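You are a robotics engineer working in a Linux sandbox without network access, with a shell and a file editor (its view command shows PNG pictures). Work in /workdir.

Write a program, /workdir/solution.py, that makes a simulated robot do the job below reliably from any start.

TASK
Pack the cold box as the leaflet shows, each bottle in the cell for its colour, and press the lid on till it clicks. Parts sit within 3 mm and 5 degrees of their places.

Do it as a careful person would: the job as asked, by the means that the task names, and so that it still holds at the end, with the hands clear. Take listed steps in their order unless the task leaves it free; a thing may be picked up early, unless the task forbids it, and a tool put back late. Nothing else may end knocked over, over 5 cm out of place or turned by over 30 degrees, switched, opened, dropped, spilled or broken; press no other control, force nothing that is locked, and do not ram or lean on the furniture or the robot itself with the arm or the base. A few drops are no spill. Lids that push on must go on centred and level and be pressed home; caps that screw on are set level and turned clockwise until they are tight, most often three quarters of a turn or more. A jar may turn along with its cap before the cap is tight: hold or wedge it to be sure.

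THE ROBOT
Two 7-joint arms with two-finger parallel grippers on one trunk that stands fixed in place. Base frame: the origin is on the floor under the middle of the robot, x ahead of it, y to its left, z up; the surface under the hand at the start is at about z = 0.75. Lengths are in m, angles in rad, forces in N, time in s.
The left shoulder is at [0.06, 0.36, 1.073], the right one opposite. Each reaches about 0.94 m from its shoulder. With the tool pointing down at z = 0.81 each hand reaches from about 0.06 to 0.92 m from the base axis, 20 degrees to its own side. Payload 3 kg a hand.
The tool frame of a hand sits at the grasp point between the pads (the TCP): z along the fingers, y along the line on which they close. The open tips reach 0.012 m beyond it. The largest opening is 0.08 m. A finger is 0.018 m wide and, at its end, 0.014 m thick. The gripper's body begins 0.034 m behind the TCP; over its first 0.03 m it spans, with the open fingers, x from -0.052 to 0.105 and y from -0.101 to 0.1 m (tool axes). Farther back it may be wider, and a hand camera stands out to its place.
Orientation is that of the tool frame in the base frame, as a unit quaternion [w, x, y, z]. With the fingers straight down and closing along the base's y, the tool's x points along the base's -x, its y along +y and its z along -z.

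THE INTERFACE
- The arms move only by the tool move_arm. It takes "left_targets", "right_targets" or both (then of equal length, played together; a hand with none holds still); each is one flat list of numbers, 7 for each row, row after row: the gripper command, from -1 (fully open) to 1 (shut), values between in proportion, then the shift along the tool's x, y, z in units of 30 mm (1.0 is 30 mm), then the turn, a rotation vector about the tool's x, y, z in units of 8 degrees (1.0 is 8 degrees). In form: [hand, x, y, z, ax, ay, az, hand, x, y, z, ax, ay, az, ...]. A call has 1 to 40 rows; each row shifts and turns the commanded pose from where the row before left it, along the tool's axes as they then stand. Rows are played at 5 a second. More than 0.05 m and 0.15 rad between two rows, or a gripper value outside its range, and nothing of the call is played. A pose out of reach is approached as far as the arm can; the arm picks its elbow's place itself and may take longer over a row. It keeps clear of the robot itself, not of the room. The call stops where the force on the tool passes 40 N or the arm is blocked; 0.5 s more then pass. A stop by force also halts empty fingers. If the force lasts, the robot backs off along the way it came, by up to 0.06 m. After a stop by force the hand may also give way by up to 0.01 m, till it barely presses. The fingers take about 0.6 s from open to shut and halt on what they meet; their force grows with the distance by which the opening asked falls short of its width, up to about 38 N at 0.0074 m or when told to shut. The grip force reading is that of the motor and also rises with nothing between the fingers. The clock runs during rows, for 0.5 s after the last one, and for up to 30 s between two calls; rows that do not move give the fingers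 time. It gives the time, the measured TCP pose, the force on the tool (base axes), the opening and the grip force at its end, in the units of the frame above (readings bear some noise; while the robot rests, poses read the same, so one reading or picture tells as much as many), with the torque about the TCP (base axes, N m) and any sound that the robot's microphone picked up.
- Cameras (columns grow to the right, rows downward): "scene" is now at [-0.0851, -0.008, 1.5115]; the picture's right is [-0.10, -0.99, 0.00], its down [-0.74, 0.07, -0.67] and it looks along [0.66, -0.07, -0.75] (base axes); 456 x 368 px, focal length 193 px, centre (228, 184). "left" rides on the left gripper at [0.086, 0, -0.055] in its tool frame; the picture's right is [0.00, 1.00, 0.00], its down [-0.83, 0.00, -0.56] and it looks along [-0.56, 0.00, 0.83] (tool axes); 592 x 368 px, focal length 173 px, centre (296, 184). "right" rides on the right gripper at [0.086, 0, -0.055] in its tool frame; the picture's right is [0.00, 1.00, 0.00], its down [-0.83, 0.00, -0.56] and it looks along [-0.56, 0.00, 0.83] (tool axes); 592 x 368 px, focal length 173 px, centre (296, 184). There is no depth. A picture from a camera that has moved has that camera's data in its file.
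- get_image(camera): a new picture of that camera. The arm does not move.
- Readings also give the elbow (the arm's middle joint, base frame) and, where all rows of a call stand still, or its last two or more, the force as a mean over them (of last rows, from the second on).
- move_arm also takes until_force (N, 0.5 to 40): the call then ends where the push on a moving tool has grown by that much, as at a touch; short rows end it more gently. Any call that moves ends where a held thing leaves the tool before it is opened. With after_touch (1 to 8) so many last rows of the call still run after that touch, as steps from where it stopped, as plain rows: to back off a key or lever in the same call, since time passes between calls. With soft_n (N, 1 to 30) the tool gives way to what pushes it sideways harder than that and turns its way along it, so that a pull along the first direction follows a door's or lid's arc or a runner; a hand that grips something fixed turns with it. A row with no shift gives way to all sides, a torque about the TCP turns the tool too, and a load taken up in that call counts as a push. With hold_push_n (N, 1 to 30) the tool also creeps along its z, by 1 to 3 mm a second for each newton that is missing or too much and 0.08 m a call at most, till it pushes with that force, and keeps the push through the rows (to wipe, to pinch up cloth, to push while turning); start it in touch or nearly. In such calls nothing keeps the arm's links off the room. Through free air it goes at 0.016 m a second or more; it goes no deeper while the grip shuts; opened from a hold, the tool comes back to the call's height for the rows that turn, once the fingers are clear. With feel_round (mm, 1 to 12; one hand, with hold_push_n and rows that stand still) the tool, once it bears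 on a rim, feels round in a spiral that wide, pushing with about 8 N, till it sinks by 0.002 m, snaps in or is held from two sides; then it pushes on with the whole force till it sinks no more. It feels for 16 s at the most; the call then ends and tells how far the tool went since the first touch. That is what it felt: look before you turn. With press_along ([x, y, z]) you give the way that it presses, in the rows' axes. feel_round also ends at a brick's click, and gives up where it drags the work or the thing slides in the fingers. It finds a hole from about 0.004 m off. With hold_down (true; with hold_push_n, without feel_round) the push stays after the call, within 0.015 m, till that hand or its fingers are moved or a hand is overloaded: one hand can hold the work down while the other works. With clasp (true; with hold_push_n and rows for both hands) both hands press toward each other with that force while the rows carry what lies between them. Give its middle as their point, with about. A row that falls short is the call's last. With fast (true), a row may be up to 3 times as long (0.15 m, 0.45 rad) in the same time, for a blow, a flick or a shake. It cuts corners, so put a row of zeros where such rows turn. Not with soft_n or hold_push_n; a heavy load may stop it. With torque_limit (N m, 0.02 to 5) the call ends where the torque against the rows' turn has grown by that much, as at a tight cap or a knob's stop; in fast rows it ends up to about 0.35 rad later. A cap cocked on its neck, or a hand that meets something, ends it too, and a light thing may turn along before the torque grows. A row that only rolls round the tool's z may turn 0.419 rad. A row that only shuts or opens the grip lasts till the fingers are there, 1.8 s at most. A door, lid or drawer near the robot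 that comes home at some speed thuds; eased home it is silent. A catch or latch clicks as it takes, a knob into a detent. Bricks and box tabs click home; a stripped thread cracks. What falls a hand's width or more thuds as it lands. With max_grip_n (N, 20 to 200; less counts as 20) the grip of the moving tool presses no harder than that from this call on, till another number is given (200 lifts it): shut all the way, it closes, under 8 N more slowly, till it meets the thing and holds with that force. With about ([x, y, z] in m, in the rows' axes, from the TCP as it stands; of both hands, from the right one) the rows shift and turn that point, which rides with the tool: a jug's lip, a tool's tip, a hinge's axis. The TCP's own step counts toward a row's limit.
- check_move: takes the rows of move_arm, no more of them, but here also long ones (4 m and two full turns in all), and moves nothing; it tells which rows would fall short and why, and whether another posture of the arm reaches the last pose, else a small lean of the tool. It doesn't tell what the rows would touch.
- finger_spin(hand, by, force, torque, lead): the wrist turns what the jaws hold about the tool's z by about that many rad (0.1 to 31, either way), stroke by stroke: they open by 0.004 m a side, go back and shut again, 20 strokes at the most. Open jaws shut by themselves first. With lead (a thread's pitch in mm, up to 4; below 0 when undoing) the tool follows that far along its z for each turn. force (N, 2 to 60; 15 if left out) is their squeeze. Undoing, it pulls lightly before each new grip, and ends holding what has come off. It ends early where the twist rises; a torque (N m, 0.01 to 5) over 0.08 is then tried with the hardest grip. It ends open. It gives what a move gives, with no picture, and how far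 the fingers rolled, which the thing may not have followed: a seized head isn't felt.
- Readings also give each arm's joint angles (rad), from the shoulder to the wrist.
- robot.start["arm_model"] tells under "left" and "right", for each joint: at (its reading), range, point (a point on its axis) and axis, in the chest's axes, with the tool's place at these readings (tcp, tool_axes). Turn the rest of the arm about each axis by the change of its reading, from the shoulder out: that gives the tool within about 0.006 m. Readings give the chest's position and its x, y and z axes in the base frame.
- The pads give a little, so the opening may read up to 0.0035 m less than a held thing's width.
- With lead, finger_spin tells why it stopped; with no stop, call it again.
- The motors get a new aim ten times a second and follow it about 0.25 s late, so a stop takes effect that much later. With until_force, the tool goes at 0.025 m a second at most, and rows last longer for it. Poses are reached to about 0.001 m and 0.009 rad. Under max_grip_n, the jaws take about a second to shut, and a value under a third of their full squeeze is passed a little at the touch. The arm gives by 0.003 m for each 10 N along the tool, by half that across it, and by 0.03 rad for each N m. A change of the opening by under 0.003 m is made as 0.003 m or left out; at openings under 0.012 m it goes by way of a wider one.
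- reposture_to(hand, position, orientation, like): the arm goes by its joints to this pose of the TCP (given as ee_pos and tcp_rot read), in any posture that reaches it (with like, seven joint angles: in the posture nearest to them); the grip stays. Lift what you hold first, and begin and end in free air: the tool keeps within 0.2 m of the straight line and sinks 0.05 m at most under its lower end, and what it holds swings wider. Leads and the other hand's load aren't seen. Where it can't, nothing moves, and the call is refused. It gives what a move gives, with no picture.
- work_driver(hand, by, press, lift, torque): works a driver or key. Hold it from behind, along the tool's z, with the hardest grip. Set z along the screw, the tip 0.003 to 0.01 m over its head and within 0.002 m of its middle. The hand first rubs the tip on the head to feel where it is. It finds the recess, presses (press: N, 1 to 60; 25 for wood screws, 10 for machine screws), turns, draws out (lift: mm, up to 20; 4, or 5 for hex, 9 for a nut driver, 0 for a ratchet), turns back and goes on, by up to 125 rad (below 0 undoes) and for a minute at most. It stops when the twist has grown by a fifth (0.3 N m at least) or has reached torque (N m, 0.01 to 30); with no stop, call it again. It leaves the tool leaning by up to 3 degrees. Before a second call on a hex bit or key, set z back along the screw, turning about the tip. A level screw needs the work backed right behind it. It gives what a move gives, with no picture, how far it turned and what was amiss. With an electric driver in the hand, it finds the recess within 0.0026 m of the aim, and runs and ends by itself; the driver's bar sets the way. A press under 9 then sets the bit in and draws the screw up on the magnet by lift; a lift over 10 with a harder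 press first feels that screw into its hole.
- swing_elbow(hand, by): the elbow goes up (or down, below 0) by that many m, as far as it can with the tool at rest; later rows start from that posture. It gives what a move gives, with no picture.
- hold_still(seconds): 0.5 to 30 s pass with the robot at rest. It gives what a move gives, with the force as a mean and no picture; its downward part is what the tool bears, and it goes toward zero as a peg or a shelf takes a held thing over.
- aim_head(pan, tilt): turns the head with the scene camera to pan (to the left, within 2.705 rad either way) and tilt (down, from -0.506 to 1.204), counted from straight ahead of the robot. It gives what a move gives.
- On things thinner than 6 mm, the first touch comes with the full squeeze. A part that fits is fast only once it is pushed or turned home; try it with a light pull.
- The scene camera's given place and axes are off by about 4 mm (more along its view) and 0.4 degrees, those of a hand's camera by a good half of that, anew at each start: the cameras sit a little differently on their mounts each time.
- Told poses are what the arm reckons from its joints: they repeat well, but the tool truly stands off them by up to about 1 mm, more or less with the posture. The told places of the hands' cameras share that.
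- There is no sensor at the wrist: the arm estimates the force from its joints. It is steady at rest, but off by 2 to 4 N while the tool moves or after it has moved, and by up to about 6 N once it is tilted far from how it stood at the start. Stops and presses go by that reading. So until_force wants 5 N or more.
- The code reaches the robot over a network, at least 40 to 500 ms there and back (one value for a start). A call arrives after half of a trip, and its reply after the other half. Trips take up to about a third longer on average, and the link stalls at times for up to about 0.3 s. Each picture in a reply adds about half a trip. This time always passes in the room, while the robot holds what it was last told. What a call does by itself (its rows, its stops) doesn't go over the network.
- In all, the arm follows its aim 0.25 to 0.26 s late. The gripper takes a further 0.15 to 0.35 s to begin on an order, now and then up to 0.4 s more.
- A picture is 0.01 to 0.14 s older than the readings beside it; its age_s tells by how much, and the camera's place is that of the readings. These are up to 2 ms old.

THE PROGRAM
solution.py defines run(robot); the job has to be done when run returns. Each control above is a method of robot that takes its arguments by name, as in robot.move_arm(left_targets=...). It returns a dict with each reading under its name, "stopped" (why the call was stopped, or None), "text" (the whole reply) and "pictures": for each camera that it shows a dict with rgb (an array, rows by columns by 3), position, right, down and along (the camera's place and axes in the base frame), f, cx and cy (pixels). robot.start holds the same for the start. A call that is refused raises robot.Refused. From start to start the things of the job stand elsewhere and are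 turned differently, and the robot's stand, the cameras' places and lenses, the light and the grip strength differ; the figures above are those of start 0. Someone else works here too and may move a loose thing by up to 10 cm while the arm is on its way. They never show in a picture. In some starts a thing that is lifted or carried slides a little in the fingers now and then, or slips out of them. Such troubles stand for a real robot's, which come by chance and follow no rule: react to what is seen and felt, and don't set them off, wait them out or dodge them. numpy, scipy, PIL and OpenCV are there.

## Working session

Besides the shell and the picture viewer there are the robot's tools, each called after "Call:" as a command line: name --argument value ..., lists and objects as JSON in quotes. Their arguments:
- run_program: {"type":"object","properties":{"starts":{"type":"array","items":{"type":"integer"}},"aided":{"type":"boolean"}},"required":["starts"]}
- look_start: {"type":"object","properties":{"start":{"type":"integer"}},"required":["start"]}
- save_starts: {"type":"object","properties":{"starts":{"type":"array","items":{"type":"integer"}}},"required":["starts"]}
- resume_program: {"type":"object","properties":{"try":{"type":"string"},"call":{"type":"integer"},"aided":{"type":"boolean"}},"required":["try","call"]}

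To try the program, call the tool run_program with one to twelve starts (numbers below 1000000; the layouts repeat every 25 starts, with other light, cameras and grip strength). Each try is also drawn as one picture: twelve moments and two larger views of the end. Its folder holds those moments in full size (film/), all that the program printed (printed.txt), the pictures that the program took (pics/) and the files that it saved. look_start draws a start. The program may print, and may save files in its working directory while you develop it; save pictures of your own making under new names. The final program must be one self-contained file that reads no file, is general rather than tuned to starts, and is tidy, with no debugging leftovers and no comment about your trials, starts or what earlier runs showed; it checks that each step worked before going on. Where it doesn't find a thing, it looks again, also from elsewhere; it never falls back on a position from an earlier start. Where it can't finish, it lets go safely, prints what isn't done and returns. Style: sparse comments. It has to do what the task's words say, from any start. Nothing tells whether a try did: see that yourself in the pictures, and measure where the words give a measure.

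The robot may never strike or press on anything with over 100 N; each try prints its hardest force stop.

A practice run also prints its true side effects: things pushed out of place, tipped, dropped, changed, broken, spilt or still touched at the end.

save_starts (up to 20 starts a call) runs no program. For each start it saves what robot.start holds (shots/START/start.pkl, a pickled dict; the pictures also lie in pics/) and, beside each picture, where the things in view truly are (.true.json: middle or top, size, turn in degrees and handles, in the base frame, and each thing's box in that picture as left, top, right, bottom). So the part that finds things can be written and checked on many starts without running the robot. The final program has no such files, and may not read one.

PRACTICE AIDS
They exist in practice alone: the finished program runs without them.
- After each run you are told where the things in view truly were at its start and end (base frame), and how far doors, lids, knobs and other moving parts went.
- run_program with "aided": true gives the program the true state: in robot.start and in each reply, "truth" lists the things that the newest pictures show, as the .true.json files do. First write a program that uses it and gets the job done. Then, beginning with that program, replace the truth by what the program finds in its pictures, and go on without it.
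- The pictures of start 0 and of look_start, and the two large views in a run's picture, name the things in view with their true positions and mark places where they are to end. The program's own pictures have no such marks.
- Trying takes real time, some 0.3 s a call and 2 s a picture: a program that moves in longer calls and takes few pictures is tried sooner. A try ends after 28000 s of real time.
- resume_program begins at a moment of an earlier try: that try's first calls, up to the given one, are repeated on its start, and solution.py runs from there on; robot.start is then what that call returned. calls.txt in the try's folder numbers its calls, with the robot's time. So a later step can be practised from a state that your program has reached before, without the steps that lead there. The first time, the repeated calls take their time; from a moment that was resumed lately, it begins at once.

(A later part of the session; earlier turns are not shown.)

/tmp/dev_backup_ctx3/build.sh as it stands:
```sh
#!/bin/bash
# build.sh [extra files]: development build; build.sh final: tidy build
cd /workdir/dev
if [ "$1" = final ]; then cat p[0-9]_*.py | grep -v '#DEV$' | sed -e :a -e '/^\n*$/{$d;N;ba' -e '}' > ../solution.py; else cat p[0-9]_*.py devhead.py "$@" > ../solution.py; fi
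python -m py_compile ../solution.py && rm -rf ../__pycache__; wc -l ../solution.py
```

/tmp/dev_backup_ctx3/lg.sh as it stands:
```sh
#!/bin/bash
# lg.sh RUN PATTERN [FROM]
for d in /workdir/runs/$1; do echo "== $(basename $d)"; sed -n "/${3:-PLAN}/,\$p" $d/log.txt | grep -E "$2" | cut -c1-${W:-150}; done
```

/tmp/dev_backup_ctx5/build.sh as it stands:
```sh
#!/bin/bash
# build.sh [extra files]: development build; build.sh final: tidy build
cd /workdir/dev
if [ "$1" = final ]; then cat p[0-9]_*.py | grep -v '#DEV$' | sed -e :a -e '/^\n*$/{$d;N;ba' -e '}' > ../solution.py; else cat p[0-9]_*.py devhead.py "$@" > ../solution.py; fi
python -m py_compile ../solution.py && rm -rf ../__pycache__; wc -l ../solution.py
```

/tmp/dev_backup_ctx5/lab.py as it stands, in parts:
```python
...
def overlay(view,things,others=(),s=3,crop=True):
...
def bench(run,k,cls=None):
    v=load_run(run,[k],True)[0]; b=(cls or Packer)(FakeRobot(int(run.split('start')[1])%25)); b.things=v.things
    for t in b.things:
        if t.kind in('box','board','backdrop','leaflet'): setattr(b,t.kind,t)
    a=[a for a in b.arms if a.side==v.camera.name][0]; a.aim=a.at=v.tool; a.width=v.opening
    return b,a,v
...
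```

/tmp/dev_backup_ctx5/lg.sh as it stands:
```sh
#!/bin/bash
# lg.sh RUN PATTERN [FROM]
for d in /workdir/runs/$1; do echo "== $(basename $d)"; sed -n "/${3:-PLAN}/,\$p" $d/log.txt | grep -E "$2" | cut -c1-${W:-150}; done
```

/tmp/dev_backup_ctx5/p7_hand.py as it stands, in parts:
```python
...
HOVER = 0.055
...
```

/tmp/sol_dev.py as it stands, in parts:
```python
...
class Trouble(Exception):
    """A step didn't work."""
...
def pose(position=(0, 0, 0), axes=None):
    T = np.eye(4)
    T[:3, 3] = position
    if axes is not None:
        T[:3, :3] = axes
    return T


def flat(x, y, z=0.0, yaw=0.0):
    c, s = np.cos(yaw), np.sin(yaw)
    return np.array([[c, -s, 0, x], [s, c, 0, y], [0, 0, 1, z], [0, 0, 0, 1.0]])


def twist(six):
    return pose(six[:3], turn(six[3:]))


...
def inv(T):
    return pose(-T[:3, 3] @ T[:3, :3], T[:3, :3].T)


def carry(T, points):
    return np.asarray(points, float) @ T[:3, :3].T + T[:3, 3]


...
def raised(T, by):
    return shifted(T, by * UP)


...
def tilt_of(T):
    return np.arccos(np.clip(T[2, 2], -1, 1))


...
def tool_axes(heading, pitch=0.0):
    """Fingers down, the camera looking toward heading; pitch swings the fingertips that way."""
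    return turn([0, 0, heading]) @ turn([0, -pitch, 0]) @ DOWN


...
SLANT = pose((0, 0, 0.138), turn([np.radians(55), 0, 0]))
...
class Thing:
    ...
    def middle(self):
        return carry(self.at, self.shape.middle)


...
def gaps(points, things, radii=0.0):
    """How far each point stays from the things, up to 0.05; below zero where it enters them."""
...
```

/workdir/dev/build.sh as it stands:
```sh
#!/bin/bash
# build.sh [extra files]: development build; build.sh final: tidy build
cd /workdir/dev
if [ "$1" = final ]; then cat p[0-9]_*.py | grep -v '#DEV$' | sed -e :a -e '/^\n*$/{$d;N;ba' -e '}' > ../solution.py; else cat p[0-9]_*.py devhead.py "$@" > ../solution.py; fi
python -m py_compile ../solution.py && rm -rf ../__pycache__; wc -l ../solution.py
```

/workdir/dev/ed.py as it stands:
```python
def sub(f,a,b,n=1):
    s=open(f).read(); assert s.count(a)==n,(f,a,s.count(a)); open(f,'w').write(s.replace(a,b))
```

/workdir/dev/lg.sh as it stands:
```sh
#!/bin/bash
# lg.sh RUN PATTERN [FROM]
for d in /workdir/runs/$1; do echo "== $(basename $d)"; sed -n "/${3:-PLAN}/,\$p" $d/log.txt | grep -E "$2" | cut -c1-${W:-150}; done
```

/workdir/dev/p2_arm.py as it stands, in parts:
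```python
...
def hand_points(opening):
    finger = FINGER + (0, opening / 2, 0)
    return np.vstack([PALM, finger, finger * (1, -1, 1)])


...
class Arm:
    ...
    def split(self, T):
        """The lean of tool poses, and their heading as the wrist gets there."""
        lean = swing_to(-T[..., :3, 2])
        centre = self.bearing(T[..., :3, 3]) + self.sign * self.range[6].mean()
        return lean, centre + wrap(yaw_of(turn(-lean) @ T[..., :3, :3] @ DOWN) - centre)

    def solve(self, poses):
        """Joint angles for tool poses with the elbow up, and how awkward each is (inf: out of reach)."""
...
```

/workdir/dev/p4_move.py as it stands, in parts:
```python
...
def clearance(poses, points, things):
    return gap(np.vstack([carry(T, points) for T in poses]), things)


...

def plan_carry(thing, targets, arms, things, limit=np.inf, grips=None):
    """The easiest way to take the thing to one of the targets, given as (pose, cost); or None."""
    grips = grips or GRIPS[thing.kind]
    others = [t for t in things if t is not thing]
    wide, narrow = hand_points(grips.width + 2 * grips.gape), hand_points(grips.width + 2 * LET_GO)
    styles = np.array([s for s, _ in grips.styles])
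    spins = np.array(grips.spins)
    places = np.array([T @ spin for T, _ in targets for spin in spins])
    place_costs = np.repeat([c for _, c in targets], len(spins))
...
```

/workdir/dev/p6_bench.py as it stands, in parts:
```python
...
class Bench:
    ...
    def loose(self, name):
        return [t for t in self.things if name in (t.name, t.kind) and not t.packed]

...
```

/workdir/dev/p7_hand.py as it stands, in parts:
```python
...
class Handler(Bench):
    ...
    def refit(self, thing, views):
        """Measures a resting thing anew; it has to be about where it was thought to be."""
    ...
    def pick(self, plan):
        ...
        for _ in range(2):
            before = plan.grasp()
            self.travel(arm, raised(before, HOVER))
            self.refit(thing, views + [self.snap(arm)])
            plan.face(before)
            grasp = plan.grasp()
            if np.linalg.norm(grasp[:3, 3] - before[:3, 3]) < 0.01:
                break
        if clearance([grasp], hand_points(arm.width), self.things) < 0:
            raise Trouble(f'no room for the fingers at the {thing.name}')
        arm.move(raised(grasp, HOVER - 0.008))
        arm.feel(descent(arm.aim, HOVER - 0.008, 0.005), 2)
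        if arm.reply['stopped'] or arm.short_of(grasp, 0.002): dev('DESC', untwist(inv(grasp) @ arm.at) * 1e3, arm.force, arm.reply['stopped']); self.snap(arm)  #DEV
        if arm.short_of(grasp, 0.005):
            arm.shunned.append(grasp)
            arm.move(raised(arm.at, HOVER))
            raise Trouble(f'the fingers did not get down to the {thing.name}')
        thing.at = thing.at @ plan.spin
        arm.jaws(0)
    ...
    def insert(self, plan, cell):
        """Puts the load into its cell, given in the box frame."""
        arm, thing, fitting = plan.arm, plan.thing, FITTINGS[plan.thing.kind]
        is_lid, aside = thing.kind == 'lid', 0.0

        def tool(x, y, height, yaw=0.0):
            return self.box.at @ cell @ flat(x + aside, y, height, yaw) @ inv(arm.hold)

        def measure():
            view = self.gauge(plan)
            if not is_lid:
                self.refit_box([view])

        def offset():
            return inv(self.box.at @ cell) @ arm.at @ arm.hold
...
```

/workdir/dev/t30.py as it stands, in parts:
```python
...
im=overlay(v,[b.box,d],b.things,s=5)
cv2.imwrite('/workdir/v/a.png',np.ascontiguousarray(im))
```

```bash
cd /workdir/dev; cat > /tmp/e.py <<'EOF'
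import sys; sys.path.insert(0,'.')
from ed import sub
sub('p7_hand.py','''        is_lid, aside = thing.kind == 'lid', 0.0
''','''        is_lid, aside = thing.kind == 'lid', 0.0
        if 'divider' in thing.kind:  # one that had hung by an end is aimed away from that end
            aside = np.clip(0.01 * (inv(self.box.at @ cell) @ arm.origin)[0, 2], -0.001, 0.001)
''')
EOF
python /tmp/e.py; cat > t31.py <<'EOF'
from lab import *
run,k=sys.argv[1],int(sys.argv[2])
b,a,v=bench(run,k)
th=min(b.loose('bottle'),key=lambda t:np.linalg.norm((t.middle()-v.tool[:3,3])[:2]))
grasp=raised(v.tool,-HOVER)
style=inv(th.at)@grasp
P=hand_points(a.width)
def rep(g):
    for t in b.things:
        G=gaps(carry(g,P),[t])
        if G.min()<.008: print('  ',t.name,'%.1f'%(G.min()*1e3),(P[G.argmin()]*1e3).round())
print('before',(inv(b.board.at)@th.at).round(3)[:3]); rep(grasp)
b.refit(th,[v]); print('after',(inv(b.board.at)@th.at).round(3)[:3]); rep(th.at@style)
cv2.imwrite('/workdir/v/a.png',np.ascontiguousarray(overlay(v,b.loose('bottle'),b.things,s=2,crop=False)))
EOF
python t31.py 048_start104 50;python t31.py 048_start104 66; cat p5_find.py | sed -n '/^def support/,/^def find_bottles/p'
```

```text
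before [[-0.009  0.047  0.999  0.412]
 [ 0.002  0.999 -0.047  0.053]
 [-1.     0.001 -0.009  0.013]]
   board 1.5 [-52. -17. -41.]
   leaflet 2.3 [-21. 101. -34.]
       steady 1.2 0.841 57.5 92.5
       steady 1.4 0.841 58.3 92.6
    refit green bottle [84.1] 126 [ 0.6  1.8 -1.2 -3.  34.  -0. ] 57.5 58.3 1
after [[-0.043  0.044  0.998  0.411]
 [ 0.003  0.999 -0.044  0.055]
 [-0.999  0.001 -0.043  0.014]]
   board -2.5 [-52. -17. -41.]
   leaflet -1.2 [-21. 101. -34.]
before [[-0.015 -0.014  1.     0.407]
 [ 0.001  1.     0.014 -0.097]
 [-1.     0.001 -0.015  0.014]]
   board 4.0 [-52. -17. -41.]
   yellow bottle 1.8 [ 0. 38.  3.]
       steady 1.89 0.76 42.7 89.2
       steady 2.4 0.775 44.7 88.8
    refit green bottle [76.] 126 [ -1.2   2.2   0.5 -13.5 -29.2  -0. ] 42.7 44.7 1
after [[ 0.014 -0.028  1.     0.408]
 [ 0.002  1.     0.028 -0.095]
 [-1.     0.001  0.014  0.013]]
   yellow bottle -1.4 [-9. 38.  3.]
def support(board, point):
    """The height of the box's floor, the board or the table at a point, in the box frame."""
    x, y, _ = np.moveaxis(carry(inv(board.at), point), -1, 0)
    x0, x1, y0, y1 = BOARD_SPAN
    in_box, on_board = (np.abs(x) < 0.118) & (np.abs(y) < 0.0505), (x > x0) & (x < x1) & (y > y0) & (y < y1)
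    return np.select([in_box, on_board], [FLOOR, 0], -BOARD_THICK)


def levelled(T):
    """The same pose of a round thing, spun so that its y axis is level."""
    axis = T[:3, 2]
    return pose(T[:3, 3], turn([0, 0, np.arctan2(axis[1], axis[0])]) @ turn([0, tilt_of(T), 0]))


BOTTLE_CORE = np.array([(0, 0, z) for z in (0.008, 0.025, 0.045, 0.062, 0.075, 0.086)]
                       + [(r * np.cos(a), r * np.sin(a), z) for r, z in ((0.015, 0.01), (0.015, 0.055), (0.009, 0.085))
                          for a in np.arange(4) * np.pi / 2])


def colour_volumes(plane, heights, views, things):
    """For each bottle colour, how well all views agree that a cell is filled with it."""
    points = np.stack([plane.points(z) for z in heights]).reshape(-1, 3)
    maps = [view.colours() for view in views]
    pixels = [view.project(points) for view in views]
    votes = {c: np.array([View.sample(m[c], p) for m, p in zip(maps, pixels)]) for c in (*FLAVOURS, 'white')}
    coloured = sum(votes[c] for c in FLAVOURS)
    likely = coloured.sum(0) > 0.9
    seen = np.zeros(coloured.shape, bool)
    seen[:, likely] = [in_sight(view, points[likely], things)[1] for view in views]
    volumes = {}
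    for colour in FLAVOURS:
        weight = seen * np.clip(1 - 0.7 * (coloured - votes[colour]) - 0.4 * votes['white'], 0, 1)
        volumes[colour] = ((weight * votes[colour]).sum(0) / (weight.sum(0) + 0.4)).reshape(len(heights), *plane.x.shape)
    return volumes


def find_bottles(board, views, things, wanted):
```

```bash
cd /workdir/dev; cat > /tmp/e.py <<'EOF'
import sys; sys.path.insert(0,'.')
from ed import sub
sub('p7_hand.py','''        if clearance([grasp], hand_points(arm.width), self.things) < 0:
            raise Trouble(f'no room for the fingers at the {thing.name}')
''','''        grasp = roomiest(grasp, hand_points(arm.width), self.things)
        if clearance([grasp], hand_points(arm.width), self.things) < -0.001:
            arm.shunned.append(grasp)
            raise Trouble(f'no room for the fingers at the {thing.name}')
''')
sub('p4_move.py','''def plan_carry(''','''def roomiest(grasp, points, things):
    """The grasp, or one slightly off it where that makes room for the hand."""
    changes = np.array(list(itertools.product([0], (0, 2, -2), [0], (0, 25, -25), (0, 35, -35), [0]))) / 1000
    rooms = np.minimum(0.0015, [clearance([grasp @ twist(change)], points, things) for change in changes])
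    return grasp @ twist(changes[np.argmax(rooms - 1e-4 * np.count_nonzero(changes, axis=1))])


def plan_carry(''')
EOF
python /tmp/e.py; cat t28.py; python mv.py 048_start104 1.3 2 58 60 63 64
```

```text
from lab import *
import lab; lab.VERB=False
for run,k,name in [a.split(',') for a in sys.argv[1:]]:
    b,a,v=bench(run,int(k)); t0=time.time()
    things=b.loose(name+' bottle'); target=b.box.at@flat(0,-CELL_Y,FLOOR)
    if any(np.linalg.norm(t.at[:3,3]-target[:3,3])<.02 for t in b.things if t.kind=='bottle'): target=b.box.at@flat(CELL_X,-CELL_Y,FLOOR)
    print(run,[(carry(inv(b.board.at),t.middle())*1e3).round() for t in things])
    for g in (None,BY_THE_BODY):
        p=b.stopover(things,target,g)
        if p: dev_plan('stop',p,b); print('    pick',p.arm.solve([p.grasp()])[0].round(1),'put',p.arm.solve([p.target@p.style])[0].round(1))
        else: print('none')
    print('%.1f s'%(time.time()-t0))
```

View /workdir/v/a.png

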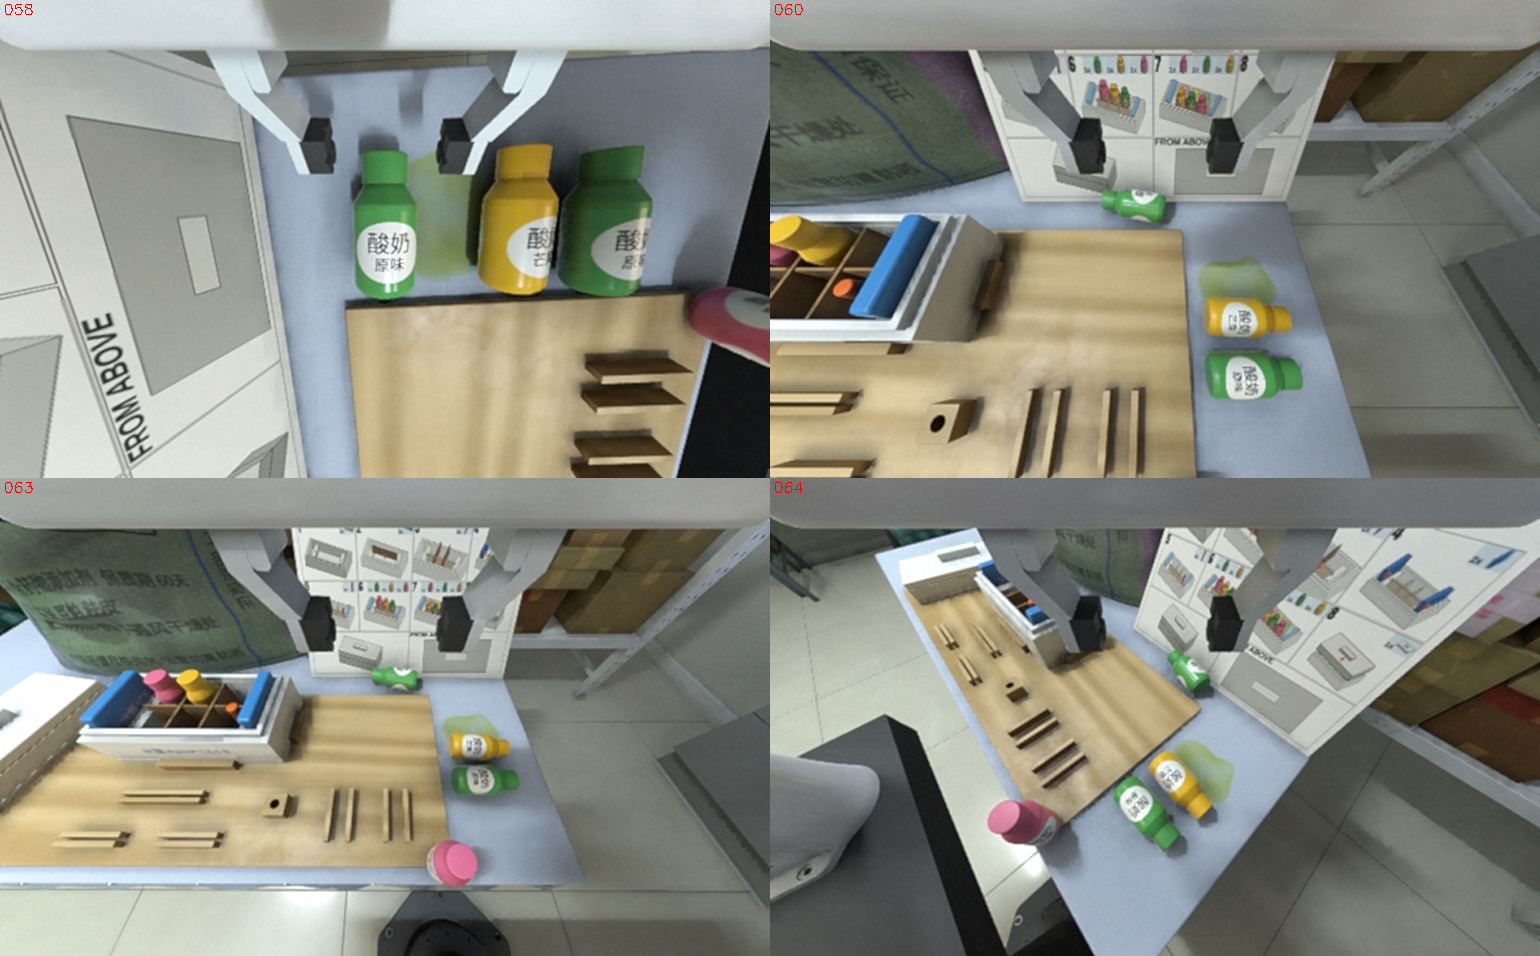

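```bash
cd /workdir/dev; cat > t32.py <<'EOF'
from lab import *
import lab; lab.VERB=False
for run,k in [a.split(',') for a in sys.argv[1:]]:
    b,a,v=bench(run,int(k))
    th=max(b.loose('bottle'),key=lambda t:carry(inv(b.board.at),t.middle())[1]*(tilt_of(t.at)>1.3))
    print(run,(inv(b.board.at)@th.at).round(3)[:3,2:].T, 'leaflet', carry(inv(b.board.at)@b.leaflet.at@SLANT,(0,-.162,0)).round(3))
    res=[]
    for w,zs in ((0.0294,(0.0865,)),(0.0424,(0.05,0.035,0.02))):
      P=hand_points(w+0.012)
      for z in zs:
        for lean in (36,45,54,63,72,81,90,99,108):
          for way in (1,-1):
            for back in (0,.004,.008,.012):
                S=pose((0,0,z),tool_axes(0,np.radians(way*lean)))@pose((0,0,-back))
                Ts=np.array([th.at@flat(0,0,0,s)@S for s in np.radians(np.arange(0,360,3))])
                Ts=Ts[Ts[:,2,2]<-.4]
                if not len(Ts): continue
                R=gaps(np.vstack([carry(T,P) for T in Ts]),b.things).reshape(len(Ts),-1).min(1)
                i=R.argmax()
                if R[i]>-0.002:
                    res.append((round(R[i]*1e3,1),w,z,way*lean,back,np.degrees(np.arcsin(Ts[i][2,1])).round(),[x.solve([Ts[i]])[1].round(1)[0] for x in b.arms],(R>0.001).sum()))
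    for back in (0,.004,.008,.012):
      for w in (0.0294,0.0424):
        print(*[r for r in sorted(res,reverse=True) if r[4]==back and r[1]==w][:3],sep='\n')
EOF
python t32.py 048_start104,100 025_start32,85 | sed 's/np.float64//g'
```

```text
048_start104 [[-0.979  0.203 -0.007]
 [ 0.363  0.114  0.012]] leaflet [ 0.348  0.139 -0.002]







((-1.3), 0.0424, 0.05, 99, 0.012, (-27.0), [(inf), (0.1)], np.int64(0))
((-1.3), 0.0424, 0.05, -99, 0.012, (27.0), [(1.2), (0.4)], np.int64(0))
((-1.9), 0.0424, 0.05, 90, 0.012, (-27.0), [(inf), (0.1)], np.int64(0))
025_start32 [[-0.973  0.232 -0.004]
 [ 0.309  0.131  0.011]] leaflet [ 0.353  0.164 -0.009]




((-1.4), 0.0294, 0.0865, 99, 0.008, (-27.0), [(inf), (0.3)], np.int64(0))
((1.2), 0.0424, 0.02, 90, 0.008, (-21.0), [(inf), (0.2)], np.int64(1))
((1.2), 0.0424, 0.02, -90, 0.008, (21.0), [(inf), (0.4)], np.int64(1))
((0.4), 0.0424, 0.02, 108, 0.008, (-18.0), [(inf), (inf)], np.int64(0))
((2.0), 0.0294, 0.0865, 99, 0.012, (-27.0), [(inf), (0.3)], np.int64(1))
((0.8), 0.0294, 0.0865, 90, 0.012, (-27.0), [(inf), (0.1)], np.int64(0))
((0.7), 0.0294, 0.0865, 108, 0.012, (-24.0), [(inf), (1.0)], np.int64(0))
((4.3), 0.0424, 0.02, 90, 0.012, (-21.0), [(inf), (0.2)], np.int64(3))
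((4.3), 0.0424, 0.02, -90, 0.012, (21.0), [(inf), (0.4)], np.int64(3))
((3.8), 0.0424, 0.02, 99, 0.012, (-21.0), [(inf), (0.7)], np.int64(3))
```

```bash
cd /workdir/dev; ./build.sh
```

```text
2276 ../solution.py
```

Call:
run_program --starts '[15,16,17,18,19,20,21,22,23,24]'

```text
start 15: the program ran to its end; ended at 688 s after 302 calls; force stops 0; side effects: none; picture: runs/051_start15/film.png
truly, at the start (base frame, m): long divider middle [0.672, 0.148, 0.787], turned -135.0 degrees; short divider middle [0.679, 0.233, 0.787], turned -135.0 degrees; short divider middle [0.587, 0.142, 0.787], turned -135.0 degrees; ice pack middle [0.469, -0.023, 0.802], turned -135.0 degrees; ice pack middle [0.412, -0.08, 0.802], turned -135.0 degrees; pink yoghurt bottle middle [0.573, -0.184, 0.805], turned -135.0 degrees; yellow yoghurt bottle middle [0.514, -0.118, 0.805], turned 167.0 degrees; green yoghurt bottle middle [0.494, 0.062, 0.805], turned -148.0 degrees; yellow yoghurt bottle middle [0.627, -0.131, 0.805], turned -135.0 degrees; green yoghurt bottle middle [0.456, -0.336, 0.796], turned 100.0 degrees; pink yoghurt bottle middle [0.287, -0.154, 0.771], turned -43.0 degrees; temperature logger middle [0.54, 0.033, 0.803], turned -135.0 degrees; cold box lid middle [0.902, 0.289, 0.795], turned -7.0 degrees; cold box leaflet middle [0.655, -0.372, 0.883], turned -133.0 degrees; packing board middle [0.695, 0.083, 0.767], turned -135.0 degrees; cold box middle [0.739, 0.039, 0.801], turned -135.0 degrees
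truly, at the end (base frame, m): cold box lid middle [0.739, 0.038, 0.869], turned 45.0 degrees; cold box leaflet middle [0.655, -0.372, 0.883], turned -133.0 degrees
The box is packed and shut.

start 16: the program ran to its end; ended at 654 s after 324 calls; force stops 0; side effects: none; picture: runs/051_start16/film.png
truly, at the start (base frame, m): long divider middle [0.371, 0.53, 0.787], turned -90.0 degrees; short divider middle [0.315, 0.595, 0.787], turned -90.0 degrees; short divider middle [0.315, 0.465, 0.787], turned -90.0 degrees; ice pack middle [0.348, 0.265, 0.802], turned -90.0 degrees; ice pack middle [0.348, 0.185, 0.802], turned -90.0 degrees; pink yoghurt bottle middle [0.625, 0.233, 0.79], turned 163.0 degrees; yellow yoghurt bottle middle [0.44, 0.048, 0.771], turned 1.0 degrees; green yoghurt bottle middle [0.398, 0.313, 0.805], turned -89.0 degrees; yellow yoghurt bottle middle [0.575, 0.319, 0.805], turned -11.0 degrees; green yoghurt bottle middle [0.568, 0.12, 0.805], turned -178.0 degrees; pink yoghurt bottle middle [0.501, 0.232, 0.805], turned -14.0 degrees; temperature logger middle [0.358, 0.355, 0.803], turned -90.0 degrees; cold box lid middle [0.449, 0.812, 0.795], turned -70.0 degrees; cold box middle [0.495, 0.5, 0.801], turned -90.0 degrees; packing board middle [0.433, 0.5, 0.767], turned -90.0 degrees; cold box leaflet middle [0.742, 0.147, 0.883], turned -90.0 degrees
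truly, at the end (base frame, m): cold box lid middle [0.496, 0.499, 0.869], turned -90.0 degrees; cold box middle [0.496, 0.499, 0.801], turned -90.0 degrees; packing board middle [0.433, 0.5, 0.767], turned -90.0 degrees; woven sack middle [0.792, 0.605, 1.122]
Trying again: the ice pack did not come up.
The box is packed and shut.

start 17: the program ran to its end; ended at 573 s after 300 calls; force stops 0; side effects: none; picture: runs/051_start17/film.png
truly, at the start (base frame, m): long divider middle [0.708, 0.183, 0.787], turned -135.0 degrees; short divider middle [0.714, 0.269, 0.787], turned -135.0 degrees; short divider middle [0.622, 0.177, 0.787], turned -135.0 degrees; ice pack middle [0.504, 0.012, 0.802], turned -135.0 degrees; ice pack middle [0.448, -0.045, 0.802], turned -135.0 degrees; pink yoghurt bottle middle [0.491, -0.285, 0.796], turned -63.0 degrees; yellow yoghurt bottle middle [0.542, -0.095, 0.805], turned 141.0 degrees; green yoghurt bottle middle [0.532, 0.114, 0.805], turned -33.0 degrees; yellow yoghurt bottle middle [0.632, -0.259, 0.797], turned -131.0 degrees; green yoghurt bottle middle [0.556, -0.202, 0.805], turned -135.0 degrees; pink yoghurt bottle middle [0.4, -0.071, 0.805], turned 176.0 degrees; temperature logger middle [0.575, 0.069, 0.803], turned -135.0 degrees; cold box lid middle [0.901, 0.38, 0.795], turned -138.0 degrees; cold box leaflet middle [0.694, -0.338, 0.883], turned -135.0 degrees; packing board middle [0.73, 0.118, 0.767], turned -135.0 degrees
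truly, at the end (base frame, m): cold box lid middle [0.775, 0.073, 0.869], turned -135.0 degrees
The box is packed and shut.

start 18: the program ran to its end; ended at 967 s after 479 calls; force stops 0; side effects: none; picture: runs/051_start18/film.png
truly, at the start (base frame, m): long divider middle [0.672, 0.077, 0.787], turned -135.0 degrees; short divider middle [0.679, 0.163, 0.787], turned -135.0 degrees; short divider middle [0.587, 0.071, 0.787], turned -135.0 degrees; ice pack middle [0.469, -0.094, 0.802], turned -135.0 degrees; ice pack middle [0.412, -0.151, 0.802], turned -135.0 degrees; pink yoghurt bottle middle [0.617, -0.241, 0.805], turned -47.0 degrees; yellow yoghurt bottle middle [0.373, -0.326, 0.771], turned 131.0 degrees; green yoghurt bottle middle [0.337, -0.163, 0.805], turned 110.0 degrees; yellow yoghurt bottle middle [0.652, -0.191, 0.805], turned -39.0 degrees; green yoghurt bottle middle [0.566, -0.314, 0.805], turned 111.0 degrees; pink yoghurt bottle middle [0.518, -0.2, 0.805], turned -135.0 degrees; temperature logger middle [0.54, -0.037, 0.803], turned -135.0 degrees; cold box lid middle [0.947, 0.267, 0.795], turned 147.0 degrees; cold box leaflet middle [0.659, -0.444, 0.883], turned -135.0 degrees; cold box middle [0.739, -0.032, 0.801], turned -135.0 degrees; packing board middle [0.695, 0.012, 0.767], turned -135.0 degrees
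truly, at the end (base frame, m): cold box lid middle [0.744, -0.035, 0.869], turned -135.0 degrees; cold box leaflet middle [0.659, -0.444, 0.883], turned -135.0 degrees
Trying again: the lid does not go in.
Trying again: the lid does not go in.
The box is packed and shut.

start 19: the program ran to its end; ended at 754 s after 324 calls; force stops 0; side effects: none; picture: runs/051_start19/film.png
truly, at the start (base frame, m): long divider middle [0.672, 0.148, 0.787], turned -135.0 degrees; short divider middle [0.679, 0.233, 0.787], turned -135.0 degrees; short divider middle [0.587, 0.142, 0.787], turned -135.0 degrees; ice pack middle [0.469, -0.023, 0.802], turned -135.0 degrees; ice pack middle [0.412, -0.08, 0.802], turned -135.0 degrees; pink yoghurt bottle middle [0.573, -0.184, 0.805], turned -135.0 degrees; yellow yoghurt bottle middle [0.402, -0.27, 0.771], turned -42.0 degrees; green yoghurt bottle middle [0.495, 0.081, 0.805], turned -150.0 degrees; yellow yoghurt bottle middle [0.627, -0.131, 0.805], turned -135.0 degrees; green yoghurt bottle middle [0.52, -0.237, 0.805], turned -135.0 degrees; pink yoghurt bottle middle [0.385, -0.158, 0.805], turned 121.0 degrees; temperature logger middle [0.54, 0.033, 0.803], turned -135.0 degrees; cold box lid middle [0.964, 0.33, 0.795], turned -62.0 degrees; packing board middle [0.695, 0.083, 0.767], turned -135.0 degrees; cold box middle [0.739, 0.039, 0.801], turned -135.0 degrees; cold box leaflet middle [0.678, -0.396, 0.883], turned -133.0 degrees
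truly, at the end (base frame, m): cold box lid middle [0.74, 0.039, 0.869], turned 45.0 degrees; cold box leaflet middle [0.678, -0.396, 0.883], turned -133.0 degrees
The box is packed and shut.

start 20: the program ran to its end; ended at 731 s after 341 calls; force stops 0; side effects: none; picture: runs/051_start20/film.png
truly, at the start (base frame, m): long divider middle [0.708, 0.042, 0.787], turned -135.0 degrees; short divider middle [0.714, 0.127, 0.787], turned -135.0 degrees; short divider middle [0.622, 0.035, 0.787], turned -135.0 degrees; ice pack middle [0.504, -0.129, 0.802], turned -135.0 degrees; ice pack middle [0.448, -0.186, 0.802], turned -135.0 degrees; pink yoghurt bottle middle [0.609, -0.291, 0.805], turned -135.0 degrees; yellow yoghurt bottle middle [0.517, -0.298, 0.805], turned 48.0 degrees; green yoghurt bottle middle [0.439, -0.264, 0.805], turned 132.0 degrees; yellow yoghurt bottle middle [0.726, -0.3, 0.795], turned 153.0 degrees; green yoghurt bottle middle [0.537, -0.378, 0.805], turned -35.0 degrees; pink yoghurt bottle middle [0.321, -0.256, 0.771], turned -45.0 degrees; temperature logger middle [0.575, -0.073, 0.803], turned -135.0 degrees; cold box lid middle [0.949, 0.229, 0.795], turned -124.0 degrees; cold box leaflet middle [0.694, -0.48, 0.883], turned -135.0 degrees; packing board middle [0.73, -0.023, 0.767], turned -135.0 degrees; cold box middle [0.774, -0.067, 0.801], turned -135.0 degrees
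truly, at the end (base frame, m): cold box lid middle [0.775, -0.067, 0.869], turned 45.0 degrees; cold box leaflet middle [0.694, -0.48, 0.883], turned -135.0 degrees
The box is packed and shut.

start 21: the program ran to its end; ended at 602 s after 328 calls; force stops 0; side effects: none; picture: runs/051_start21/film.png
truly, at the start (base frame, m): long divider middle [0.371, 0.53, 0.787], turned -90.0 degrees; short divider middle [0.315, 0.595, 0.787], turned -90.0 degrees; short divider middle [0.315, 0.465, 0.787], turned -90.0 degrees; ice pack middle [0.348, 0.265, 0.802], turned -90.0 degrees; ice pack middle [0.348, 0.185, 0.802], turned -90.0 degrees; pink yoghurt bottle middle [0.605, 0.342, 0.796], turned 85.0 degrees; yellow yoghurt bottle middle [0.418, 0.125, 0.805], turned -55.0 degrees; green yoghurt bottle middle [0.445, 0.294, 0.805], turned -118.0 degrees; yellow yoghurt bottle middle [0.536, 0.3, 0.805], turned -90.0 degrees; green yoghurt bottle middle [0.554, 0.12, 0.805], turned -12.0 degrees; pink yoghurt bottle middle [0.486, 0.222, 0.805], turned -78.0 degrees; temperature logger middle [0.358, 0.355, 0.803], turned -90.0 degrees; cold box lid middle [0.392, 0.818, 0.795], turned -65.0 degrees; cold box middle [0.495, 0.5, 0.801], turned -90.0 degrees; packing board middle [0.433, 0.5, 0.767], turned -90.0 degrees; cold box leaflet middle [0.742, 0.148, 0.883], turned -91.0 degrees
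truly, at the end (base frame, m): cold box lid middle [0.495, 0.499, 0.869], turned -90.0 degrees; cold box middle [0.495, 0.499, 0.801], turned -90.0 degrees; packing board middle [0.433, 0.5, 0.767], turned -90.0 degrees; woven sack middle [0.791, 0.605, 1.122]
Trying again: the long divider stands 47 mm too high.
Trying again: no free way for the pink bottle.
The box is packed and shut.

start 22: the program ran to its end; ended at 623 s after 329 calls; force stops 0; side effects: none; picture: runs/051_start22/film.png
truly, at the start (base frame, m): long divider middle [0.708, 0.183, 0.787], turned -135.0 degrees; short divider middle [0.714, 0.269, 0.787], turned -135.0 degrees; short divider middle [0.622, 0.177, 0.787], turned -135.0 degrees; ice pack middle [0.504, 0.012, 0.802], turned -135.0 degrees; ice pack middle [0.448, -0.044, 0.802], turned -135.0 degrees; pink yoghurt bottle middle [0.487, -0.307, 0.796], turned 21.0 degrees; yellow yoghurt bottle middle [0.467, -0.141, 0.805], turned 166.0 degrees; green yoghurt bottle middle [0.562, -0.053, 0.805], turned -37.0 degrees; yellow yoghurt bottle middle [0.672, -0.119, 0.805], turned 149.0 degrees; green yoghurt bottle middle [0.582, -0.193, 0.805], turned -26.0 degrees; pink yoghurt bottle middle [0.534, 0.098, 0.805], turned -34.0 degrees; temperature logger middle [0.575, 0.069, 0.803], turned -135.0 degrees; cold box lid middle [0.957, 0.311, 0.795], turned -80.0 degrees; cold box leaflet middle [0.694, -0.338, 0.883], turned -135.0 degrees; packing board middle [0.73, 0.118, 0.767], turned -135.0 degrees; cold box middle [0.774, 0.074, 0.801], turned -135.0 degrees
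truly, at the end (base frame, m): cold box lid middle [0.776, 0.074, 0.869], turned 45.0 degrees
Trying again: the pink bottle did not come up.
The box is packed and shut.

start 23: the program ran to its end; ended at 538 s after 281 calls; force stops 0; side effects: none; picture: runs/051_start23/film.png
truly, at the start (base frame, m): long divider middle [0.421, 0.53, 0.787], turned -90.0 degrees; short divider middle [0.365, 0.595, 0.787], turned -90.0 degrees; short divider middle [0.365, 0.465, 0.787], turned -90.0 degrees; ice pack middle [0.398, 0.265, 0.802], turned -90.0 degrees; ice pack middle [0.398, 0.185, 0.802], turned -90.0 degrees; pink yoghurt bottle middle [0.586, 0.225, 0.805], turned -90.0 degrees; yellow yoghurt bottle middle [0.508, 0.15, 0.805], turned -90.0 degrees; green yoghurt bottle middle [0.498, 0.255, 0.805], turned 3.0 degrees; yellow yoghurt bottle middle [0.586, 0.3, 0.805], turned -90.0 degrees; green yoghurt bottle middle [0.613, 0.04, 0.796], turned -51.0 degrees; pink yoghurt bottle middle [0.425, 0.131, 0.805], turned -126.0 degrees; temperature logger middle [0.408, 0.355, 0.803], turned -90.0 degrees; cold box lid middle [0.543, 0.841, 0.795], turned 82.0 degrees; cold box middle [0.545, 0.5, 0.801], turned -90.0 degrees; packing board middle [0.483, 0.5, 0.767], turned -90.0 degrees; woven sack middle [0.841, 0.605, 1.122]
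truly, at the end (base frame, m): cold box lid middle [0.545, 0.499, 0.869], turned 90.0 degrees; cold box middle [0.545, 0.499, 0.801], turned -90.0 degrees; packing board middle [0.483, 0.5, 0.767], turned -90.0 degrees
The box is packed and shut.

start 24: the program ran to its end; ended at 848 s after 359 calls; force stops 0; side effects: none; picture: runs/051_start24/film.png
truly, at the start (base frame, m): long divider middle [0.672, 0.077, 0.787], turned -135.0 degrees; short divider middle [0.679, 0.163, 0.787], turned -135.0 degrees; short divider middle [0.587, 0.071, 0.787], turned -135.0 degrees; ice pack middle [0.469, -0.094, 0.802], turned -135.0 degrees; ice pack middle [0.412, -0.151, 0.802], turned -135.0 degrees; pink yoghurt bottle middle [0.573, -0.255, 0.805], turned -135.0 degrees; yellow yoghurt bottle middle [0.438, -0.257, 0.805], turned -11.0 degrees; green yoghurt bottle middle [0.583, -0.125, 0.805], turned -40.0 degrees; yellow yoghurt bottle middle [0.626, -0.202, 0.805], turned -135.0 degrees; green yoghurt bottle middle [0.417, -0.353, 0.771], turned 134.0 degrees; pink yoghurt bottle middle [0.339, -0.175, 0.805], turned -128.0 degrees; temperature logger middle [0.54, -0.037, 0.803], turned -135.0 degrees; cold box lid middle [0.91, 0.21, 0.795], turned 135.0 degrees; cold box leaflet middle [0.651, -0.443, 0.883], turned -136.0 degrees
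truly, at the end (base frame, m): cold box lid middle [0.739, -0.033, 0.869], turned -135.0 degrees; cold box leaflet middle [0.651, -0.443, 0.883], turned -136.0 degrees
Trying again: the ice pack did not come up.
Trying again: the left hand did not get through (stopped in row 10 (left hand): the held thing left the tool; the commanded pose is now the measured one).
The box is packed and shut.
```

```bash
cd /workdir/dev; mkdir -p ../keep/v051 && cp p[0-9]_*.py ../keep/v051/; W=175 ./lg.sh '051_start18' '.' 'check pink.*\|PLAN lid\|STAGE lid\|DRAW' | sed -n '/ lid/,$p' | grep -v steady | head -120
```

```text
547.2 #271 v71 STAGE lid left [-28.0 0.0 68.0] lean 30 skew 0 drop 0 cost 3.31 from [-358.6 -64.3 -0.1] tilt 0.137 to [-280.0 -160.0 0.0]
569.2 #276 v73 refit lid [92.3 92.9] 578 [1.2 -0.0 0.2 -2.9 1.4 1.4] 338 336 1
576.4 #279 v73 shut 14.4 35.1 [-27.5 -1.0 66.9]
587.4 #284 v74 set 0.728 [0.4 3.5 -1.1]
590.5 #286 v74 PLAN lid left [0.0 0.0 68.0] lean 0 skew 0 drop 0 cost 0.368 from [-280.0 -160.0 0.0] tilt 0.0679 to [0.6 0.4 73.2]
601.5 #292 v77 refit lid [87.0 86.1] 560 [-0.0 1.4 -0.4 -29.4 27.2 4.1] 277 354 1
607.5 #295 v77 shut 14.8 40.7 [-0.1 -0.2 70.3]
615.9 #302 v78 gauge 0.971 183 [0.2 -0.5 1.6 -3.3 -27.4 2.5] 120 far 124 [0.2 -0.5 1.7 -3.3 -27.7 2.6] 24.9
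617.0 #304 v79 gauge 0.861 184 [0.4 -1.4 1.2 10.4 -30.7 5.1] 98 far 116 [-0.9 -0.5 2.2 -2.3 -28.0 2.9] 25.2
635.2 #310 v79 down [-0.4 -1.7 4.4] [-3.0 0.8 8.1] False
635.2 #311 v80 gauge 0.578 187 [-0.8 -1.0 0.3 -4.3 -11.8 -5.0] 38.7 far 112 [-0.5 -1.3 0.5 -6.9 -77.1 -1.3] 25.3
635.2 #311 v80 slope 89 [4.4 -3.5 5.1]
637.0 #313 v81 gauge 0.953 186 [0.7 0.4 -0.6 -6.5 -6.7 -0.0] 124 far 126 [0.8 0.4 -0.7 -6.5 -6.6 -0.1] 25.3
652.6 #318 v81 down [2.8 -3.6 10.1] [-2.6 1.5 2.0] True
652.6 #319 v82 gauge 0.939 187 [0.6 0.4 -0.4 -6.3 -47.3 -0.6] 115 far 122 [0.7 0.4 -0.5 -6.2 -47.6 -0.7] 25.3
652.6 #319 v82 slope 57.1 [5.5 -3.5 10.3]
653.8 #321 v83 gauge 0.963 187 [0.8 0.4 -0.5 -5.9 -46.8 -0.2] 119 far 127 [0.8 0.4 -0.5 -5.8 -47.0 -0.2] 25.3
668.8 #326 v83 down [3.6 -1.3 14.7] [0.2 2.2 1.1] True
668.8 #327 v84 gauge 0.947 187 [0.6 0.4 -0.5 -4.1 -44.5 0.5] 117 far 125 [0.7 0.4 -0.5 -4.1 -44.7 0.4] 25.2
668.8 #327 v84 slope 0.47 [3.3 -1.2 14.7]
669.8 #329 v85 gauge 0.928 187 [0.8 0.4 -0.5 -3.7 -43.8 0.6] 114 far 122 [0.8 0.4 -0.5 -3.7 -44.1 0.6] 25.2
686.0 #334 v85 down [4.3 -2.4 13.1] [-1.4 0.0 3.0] True
686.0 #335 v86 gauge 0.924 179 [0.7 0.4 -0.4 -4.9 -65.7 -0.0] 99.9 far 115 [0.8 0.4 -0.4 -4.8 -66.3 -0.2] 25.3
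686.0 #335 v86 slope 35.7 [5.8 -2.5 13.2]
687.1 #337 v87 gauge 0.968 179 [0.6 0.4 -0.5 -4.8 -65.1 0.3] 108 far 122 [0.7 0.4 -0.5 -4.7 -65.5 0.3] 25.3
703.2 #342 v87 down [5.5 0.5 14.5] [0.5 0.7 3.3] True
703.2 #343 v88 gauge 0.93 180 [0.6 0.4 -0.4 -1.7 -60.8 1.4] 104 far 118 [0.6 0.4 -0.4 -1.6 -61.5 1.2] 25.2
703.2 #343 v88 slope 0.702 [5.1 0.7 14.5]
704.5 #345 v89 gauge 0.961 180 [0.6 0.4 -0.4 -1.2 -61.1 1.8] 110 far 123 [0.7 0.4 -0.4 -1.2 -61.6 1.7] 25.2
720.0 #350 v89 down [5.9 -0.2 14.9] [0.6 2.3 2.3] True
720.0 #351 v90 gauge 0.924 180 [0.6 0.4 -0.4 -0.3 -59.6 1.2] 104 far 117 [0.7 0.4 -0.4 -0.2 -60.1 1.1] 25.2
720.0 #351 v90 slope -0.172 [5.7 -0.1 14.9]
721.3 #352 v90 TROUBLE the lid does not go in
730.1 #356 v91 set 0.622 [1.5 0.9 0.6]
738.7 #362 v93 lid 0.957 [-277.6 -160.6 -1.1] 0.0465
738.7 #362 v93 PLAN lid left [0.0 0.0 68.0] lean 0 skew 180 drop 0 cost 0.359 from [-277.6 -160.6 -1.1] tilt 4.17 to [-0.0 -0.5 74.4]
748.5 #368 v96 refit lid [94.9 93.6] 545 [-0.8 0.4 0.2 -2.9 -1.5 0.8] 346 335 1
753.9 #371 v96 shut 15.1 41.2 [1.2 2.9 69.7]
762.3 #378 v97 gauge 0.954 183 [0.8 -0.5 1.6 -3.1 -21.7 2.7] 118 far 122 [1.0 -0.5 1.6 -3.2 -21.7 2.7] 25.1
763.4 #380 v98 gauge 0.961 184 [0.3 -0.5 2.0 -3.3 -21.6 2.5] 119 far 118 [0.2 -0.5 2.1 -3.1 -22.1 2.7] 25.2
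781.7 #386 v98 down [-0.7 -1.4 6.2] [-2.8 0.7 3.4] True
781.7 #387 v99 gauge 0.58 188 [-0.2 -1.6 2.0 -5.8 -48.0 -3.5] 30.5 far 114 [-0.2 -1.8 2.5 -7.8 -93.8 3.7] 25.2
781.7 #387 v99 slope 82.6 [3.7 -2.9 6.9]
782.8 #389 v100 gauge 0.97 187 [0.6 0.4 -0.6 -5.6 -0.4 0.3] 128 far 127 [0.7 0.4 -0.7 -5.6 -0.4 0.1] 25.2
801.1 #395 v100 down [2.1 -2.8 12.4] [0.1 3.2 10.5] True
801.1 #396 v101 gauge 0.959 189 [0.5 0.4 -0.2 -2.9 -47.5 -0.8] 120 far 129 [0.5 0.4 -0.2 -2.9 -47.7 -0.8] 25.3
801.1 #396 v101 slope 39.2 [5.1 -2.6 12.8]
802.9 #398 v102 gauge 0.924 188 [0.6 0.4 -0.1 -4.1 -42.5 -0.4] 114 far 120 [0.6 0.4 -0.1 -4.1 -42.7 -0.4] 25.2
818.1 #403 v102 down [3.9 -1.1 14.8] [-1.5 3.4 2.0] True
818.1 #404 v103 gauge 0.951 188 [0.6 0.4 -0.2 -3.3 -43.4 -0.7] 119 far 127 [0.7 0.4 -0.2 -3.3 -43.6 -0.7] 25.2
818.1 #404 v103 slope 0.332 [4.0 -1.0 14.8]
819.3 #406 v104 gauge 0.964 188 [0.6 0.4 -0.2 -3.2 -43.2 -0.8] 122 far 129 [0.6 0.4 -0.2 -3.2 -43.5 -0.8] 25.2
835.4 #411 v104 down [4.3 -2.4 13.9] [-0.6 1.5 0.5] True
835.4 #412 v105 gauge 0.963 178 [0.6 0.4 -0.1 -7.2 -63.0 -2.2] 107 far 121 [0.6 0.4 -0.1 -7.2 -63.5 -2.3] 25.3
835.4 #412 v105 slope 29 [5.6 -2.6 14.0]
836.6 #414 v106 gauge 0.971 178 [0.6 0.4 -0.2 -7.3 -62.3 -1.8] 109 far 122 [0.7 0.4 -0.2 -7.3 -62.7 -1.8] 25.3
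851.6 #419 v106 down [5.3 -0.9 14.8] [-1.3 0.5 2.5] True
851.6 #420 v107 gauge 0.953 180 [0.5 0.4 -0.1 -2.9 -57.8 -0.8] 110 far 121 [0.5 0.4 -0.1 -2.9 -58.2 -0.9] 25.2
851.6 #420 v107 slope -0.558 [4.9 -0.6 14.8]
852.6 #422 v108 gauge 0.926 180 [0.5 0.4 -0.1 -2.9 -57.9 -0.5] 105 far 116 [1.0 -0.2 -0.3 -3.6 -57.2 -1.3] 25.2
866.9 #427 v108 down [5.3 -1.0 14.9] [0.2 1.8 2.1] True
866.9 #428 v109 gauge 0.961 180 [0.5 0.4 -0.1 -2.0 -57.6 -0.7] 111 far 123 [0.6 0.4 -0.1 -1.9 -58.1 -0.7] 25.2
866.9 #428 v109 slope -0.724 [5.4 -0.9 14.8]
868.2 #429 v109 TROUBLE the lid does not go in
876.7 #433 v110 set 0.61 [-0.1 1.2 0.5]
885.6 #439 v112 lid 0.973 [-277.6 -161.9 -1.2] 0.367
885.6 #439 v112 PLAN lid left [0.0 0.0 68.0] lean 0 skew 180 drop 0 cost 0.406 from [-277.6 -161.9 -1.2] tilt 4.11 to [-0.3 2.8 74.2]
895.7 #445 v115 refit lid [93.7 92.5] 542 [-1.0 0.2 0.4 -1.4 0.1 1.9] 337 328 1
901.3 #448 v115 shut 14.1 41.3 [0.1 3.4 69.5]
909.1 #454 v116 gauge 0.894 181 [0.4 -0.5 1.1 -5.3 -18.8 2.1] 107 far 122 [-1.2 -0.5 1.8 2.4 -18.2 2.0] 24.8
910.3 #456 v117 gauge 0.908 185 [-0.0 -1.3 1.0 8.0 -23.4 5.3] 111 far 117 [-0.9 -0.5 1.8 -6.6 -18.0 1.1] 25.2
928.7 #462 v117 down [-0.4 -0.2 3.4] [0.2 2.0 0.0] True
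928.7 #463 v118 gauge 0.956 186 [-0.6 -1.4 1.5 1.1 -55.3 3.5] 112 far 124 [-0.8 -1.4 1.5 1.1 -55.7 3.5] 25.2
928.7 #463 v118 slope 19.3 [1.2 -0.8 4.0]
929.9 #465 v119 gauge 0.966 186 [-0.5 -1.4 1.4 1.2 -54.4 3.9] 114 far 125 [-0.7 -1.4 1.5 1.2 -54.8 3.9] 25.2
948.4 #471 v119 down [1.9 -0.6 1.9] [2.0 0.3 -1.0] True
948.4 #472 v120 gauge 0.955 186 [-0.6 -1.4 1.5 1.2 -55.2 3.2] 111 far 124 [-0.8 -1.4 1.5 1.2 -55.7 3.2] 25.2
948.4 #472 v120 slope 1.23 [1.9 -0.6 1.9]
954.7 #473 v120 KEY heard snap
954.7 #473 v120 SOUND heard snap
954.7 #473 v120 press [-1.1 1.3 0.0] snap
961.7 #478 v122 check lid 0.836 482 [1.7 -0.2 0.4 -4.2 -0.6 1.0] [0.3 0.3 0.3 1.4 1.1 1.0] 1
961.7 #478 v122 DONE
```

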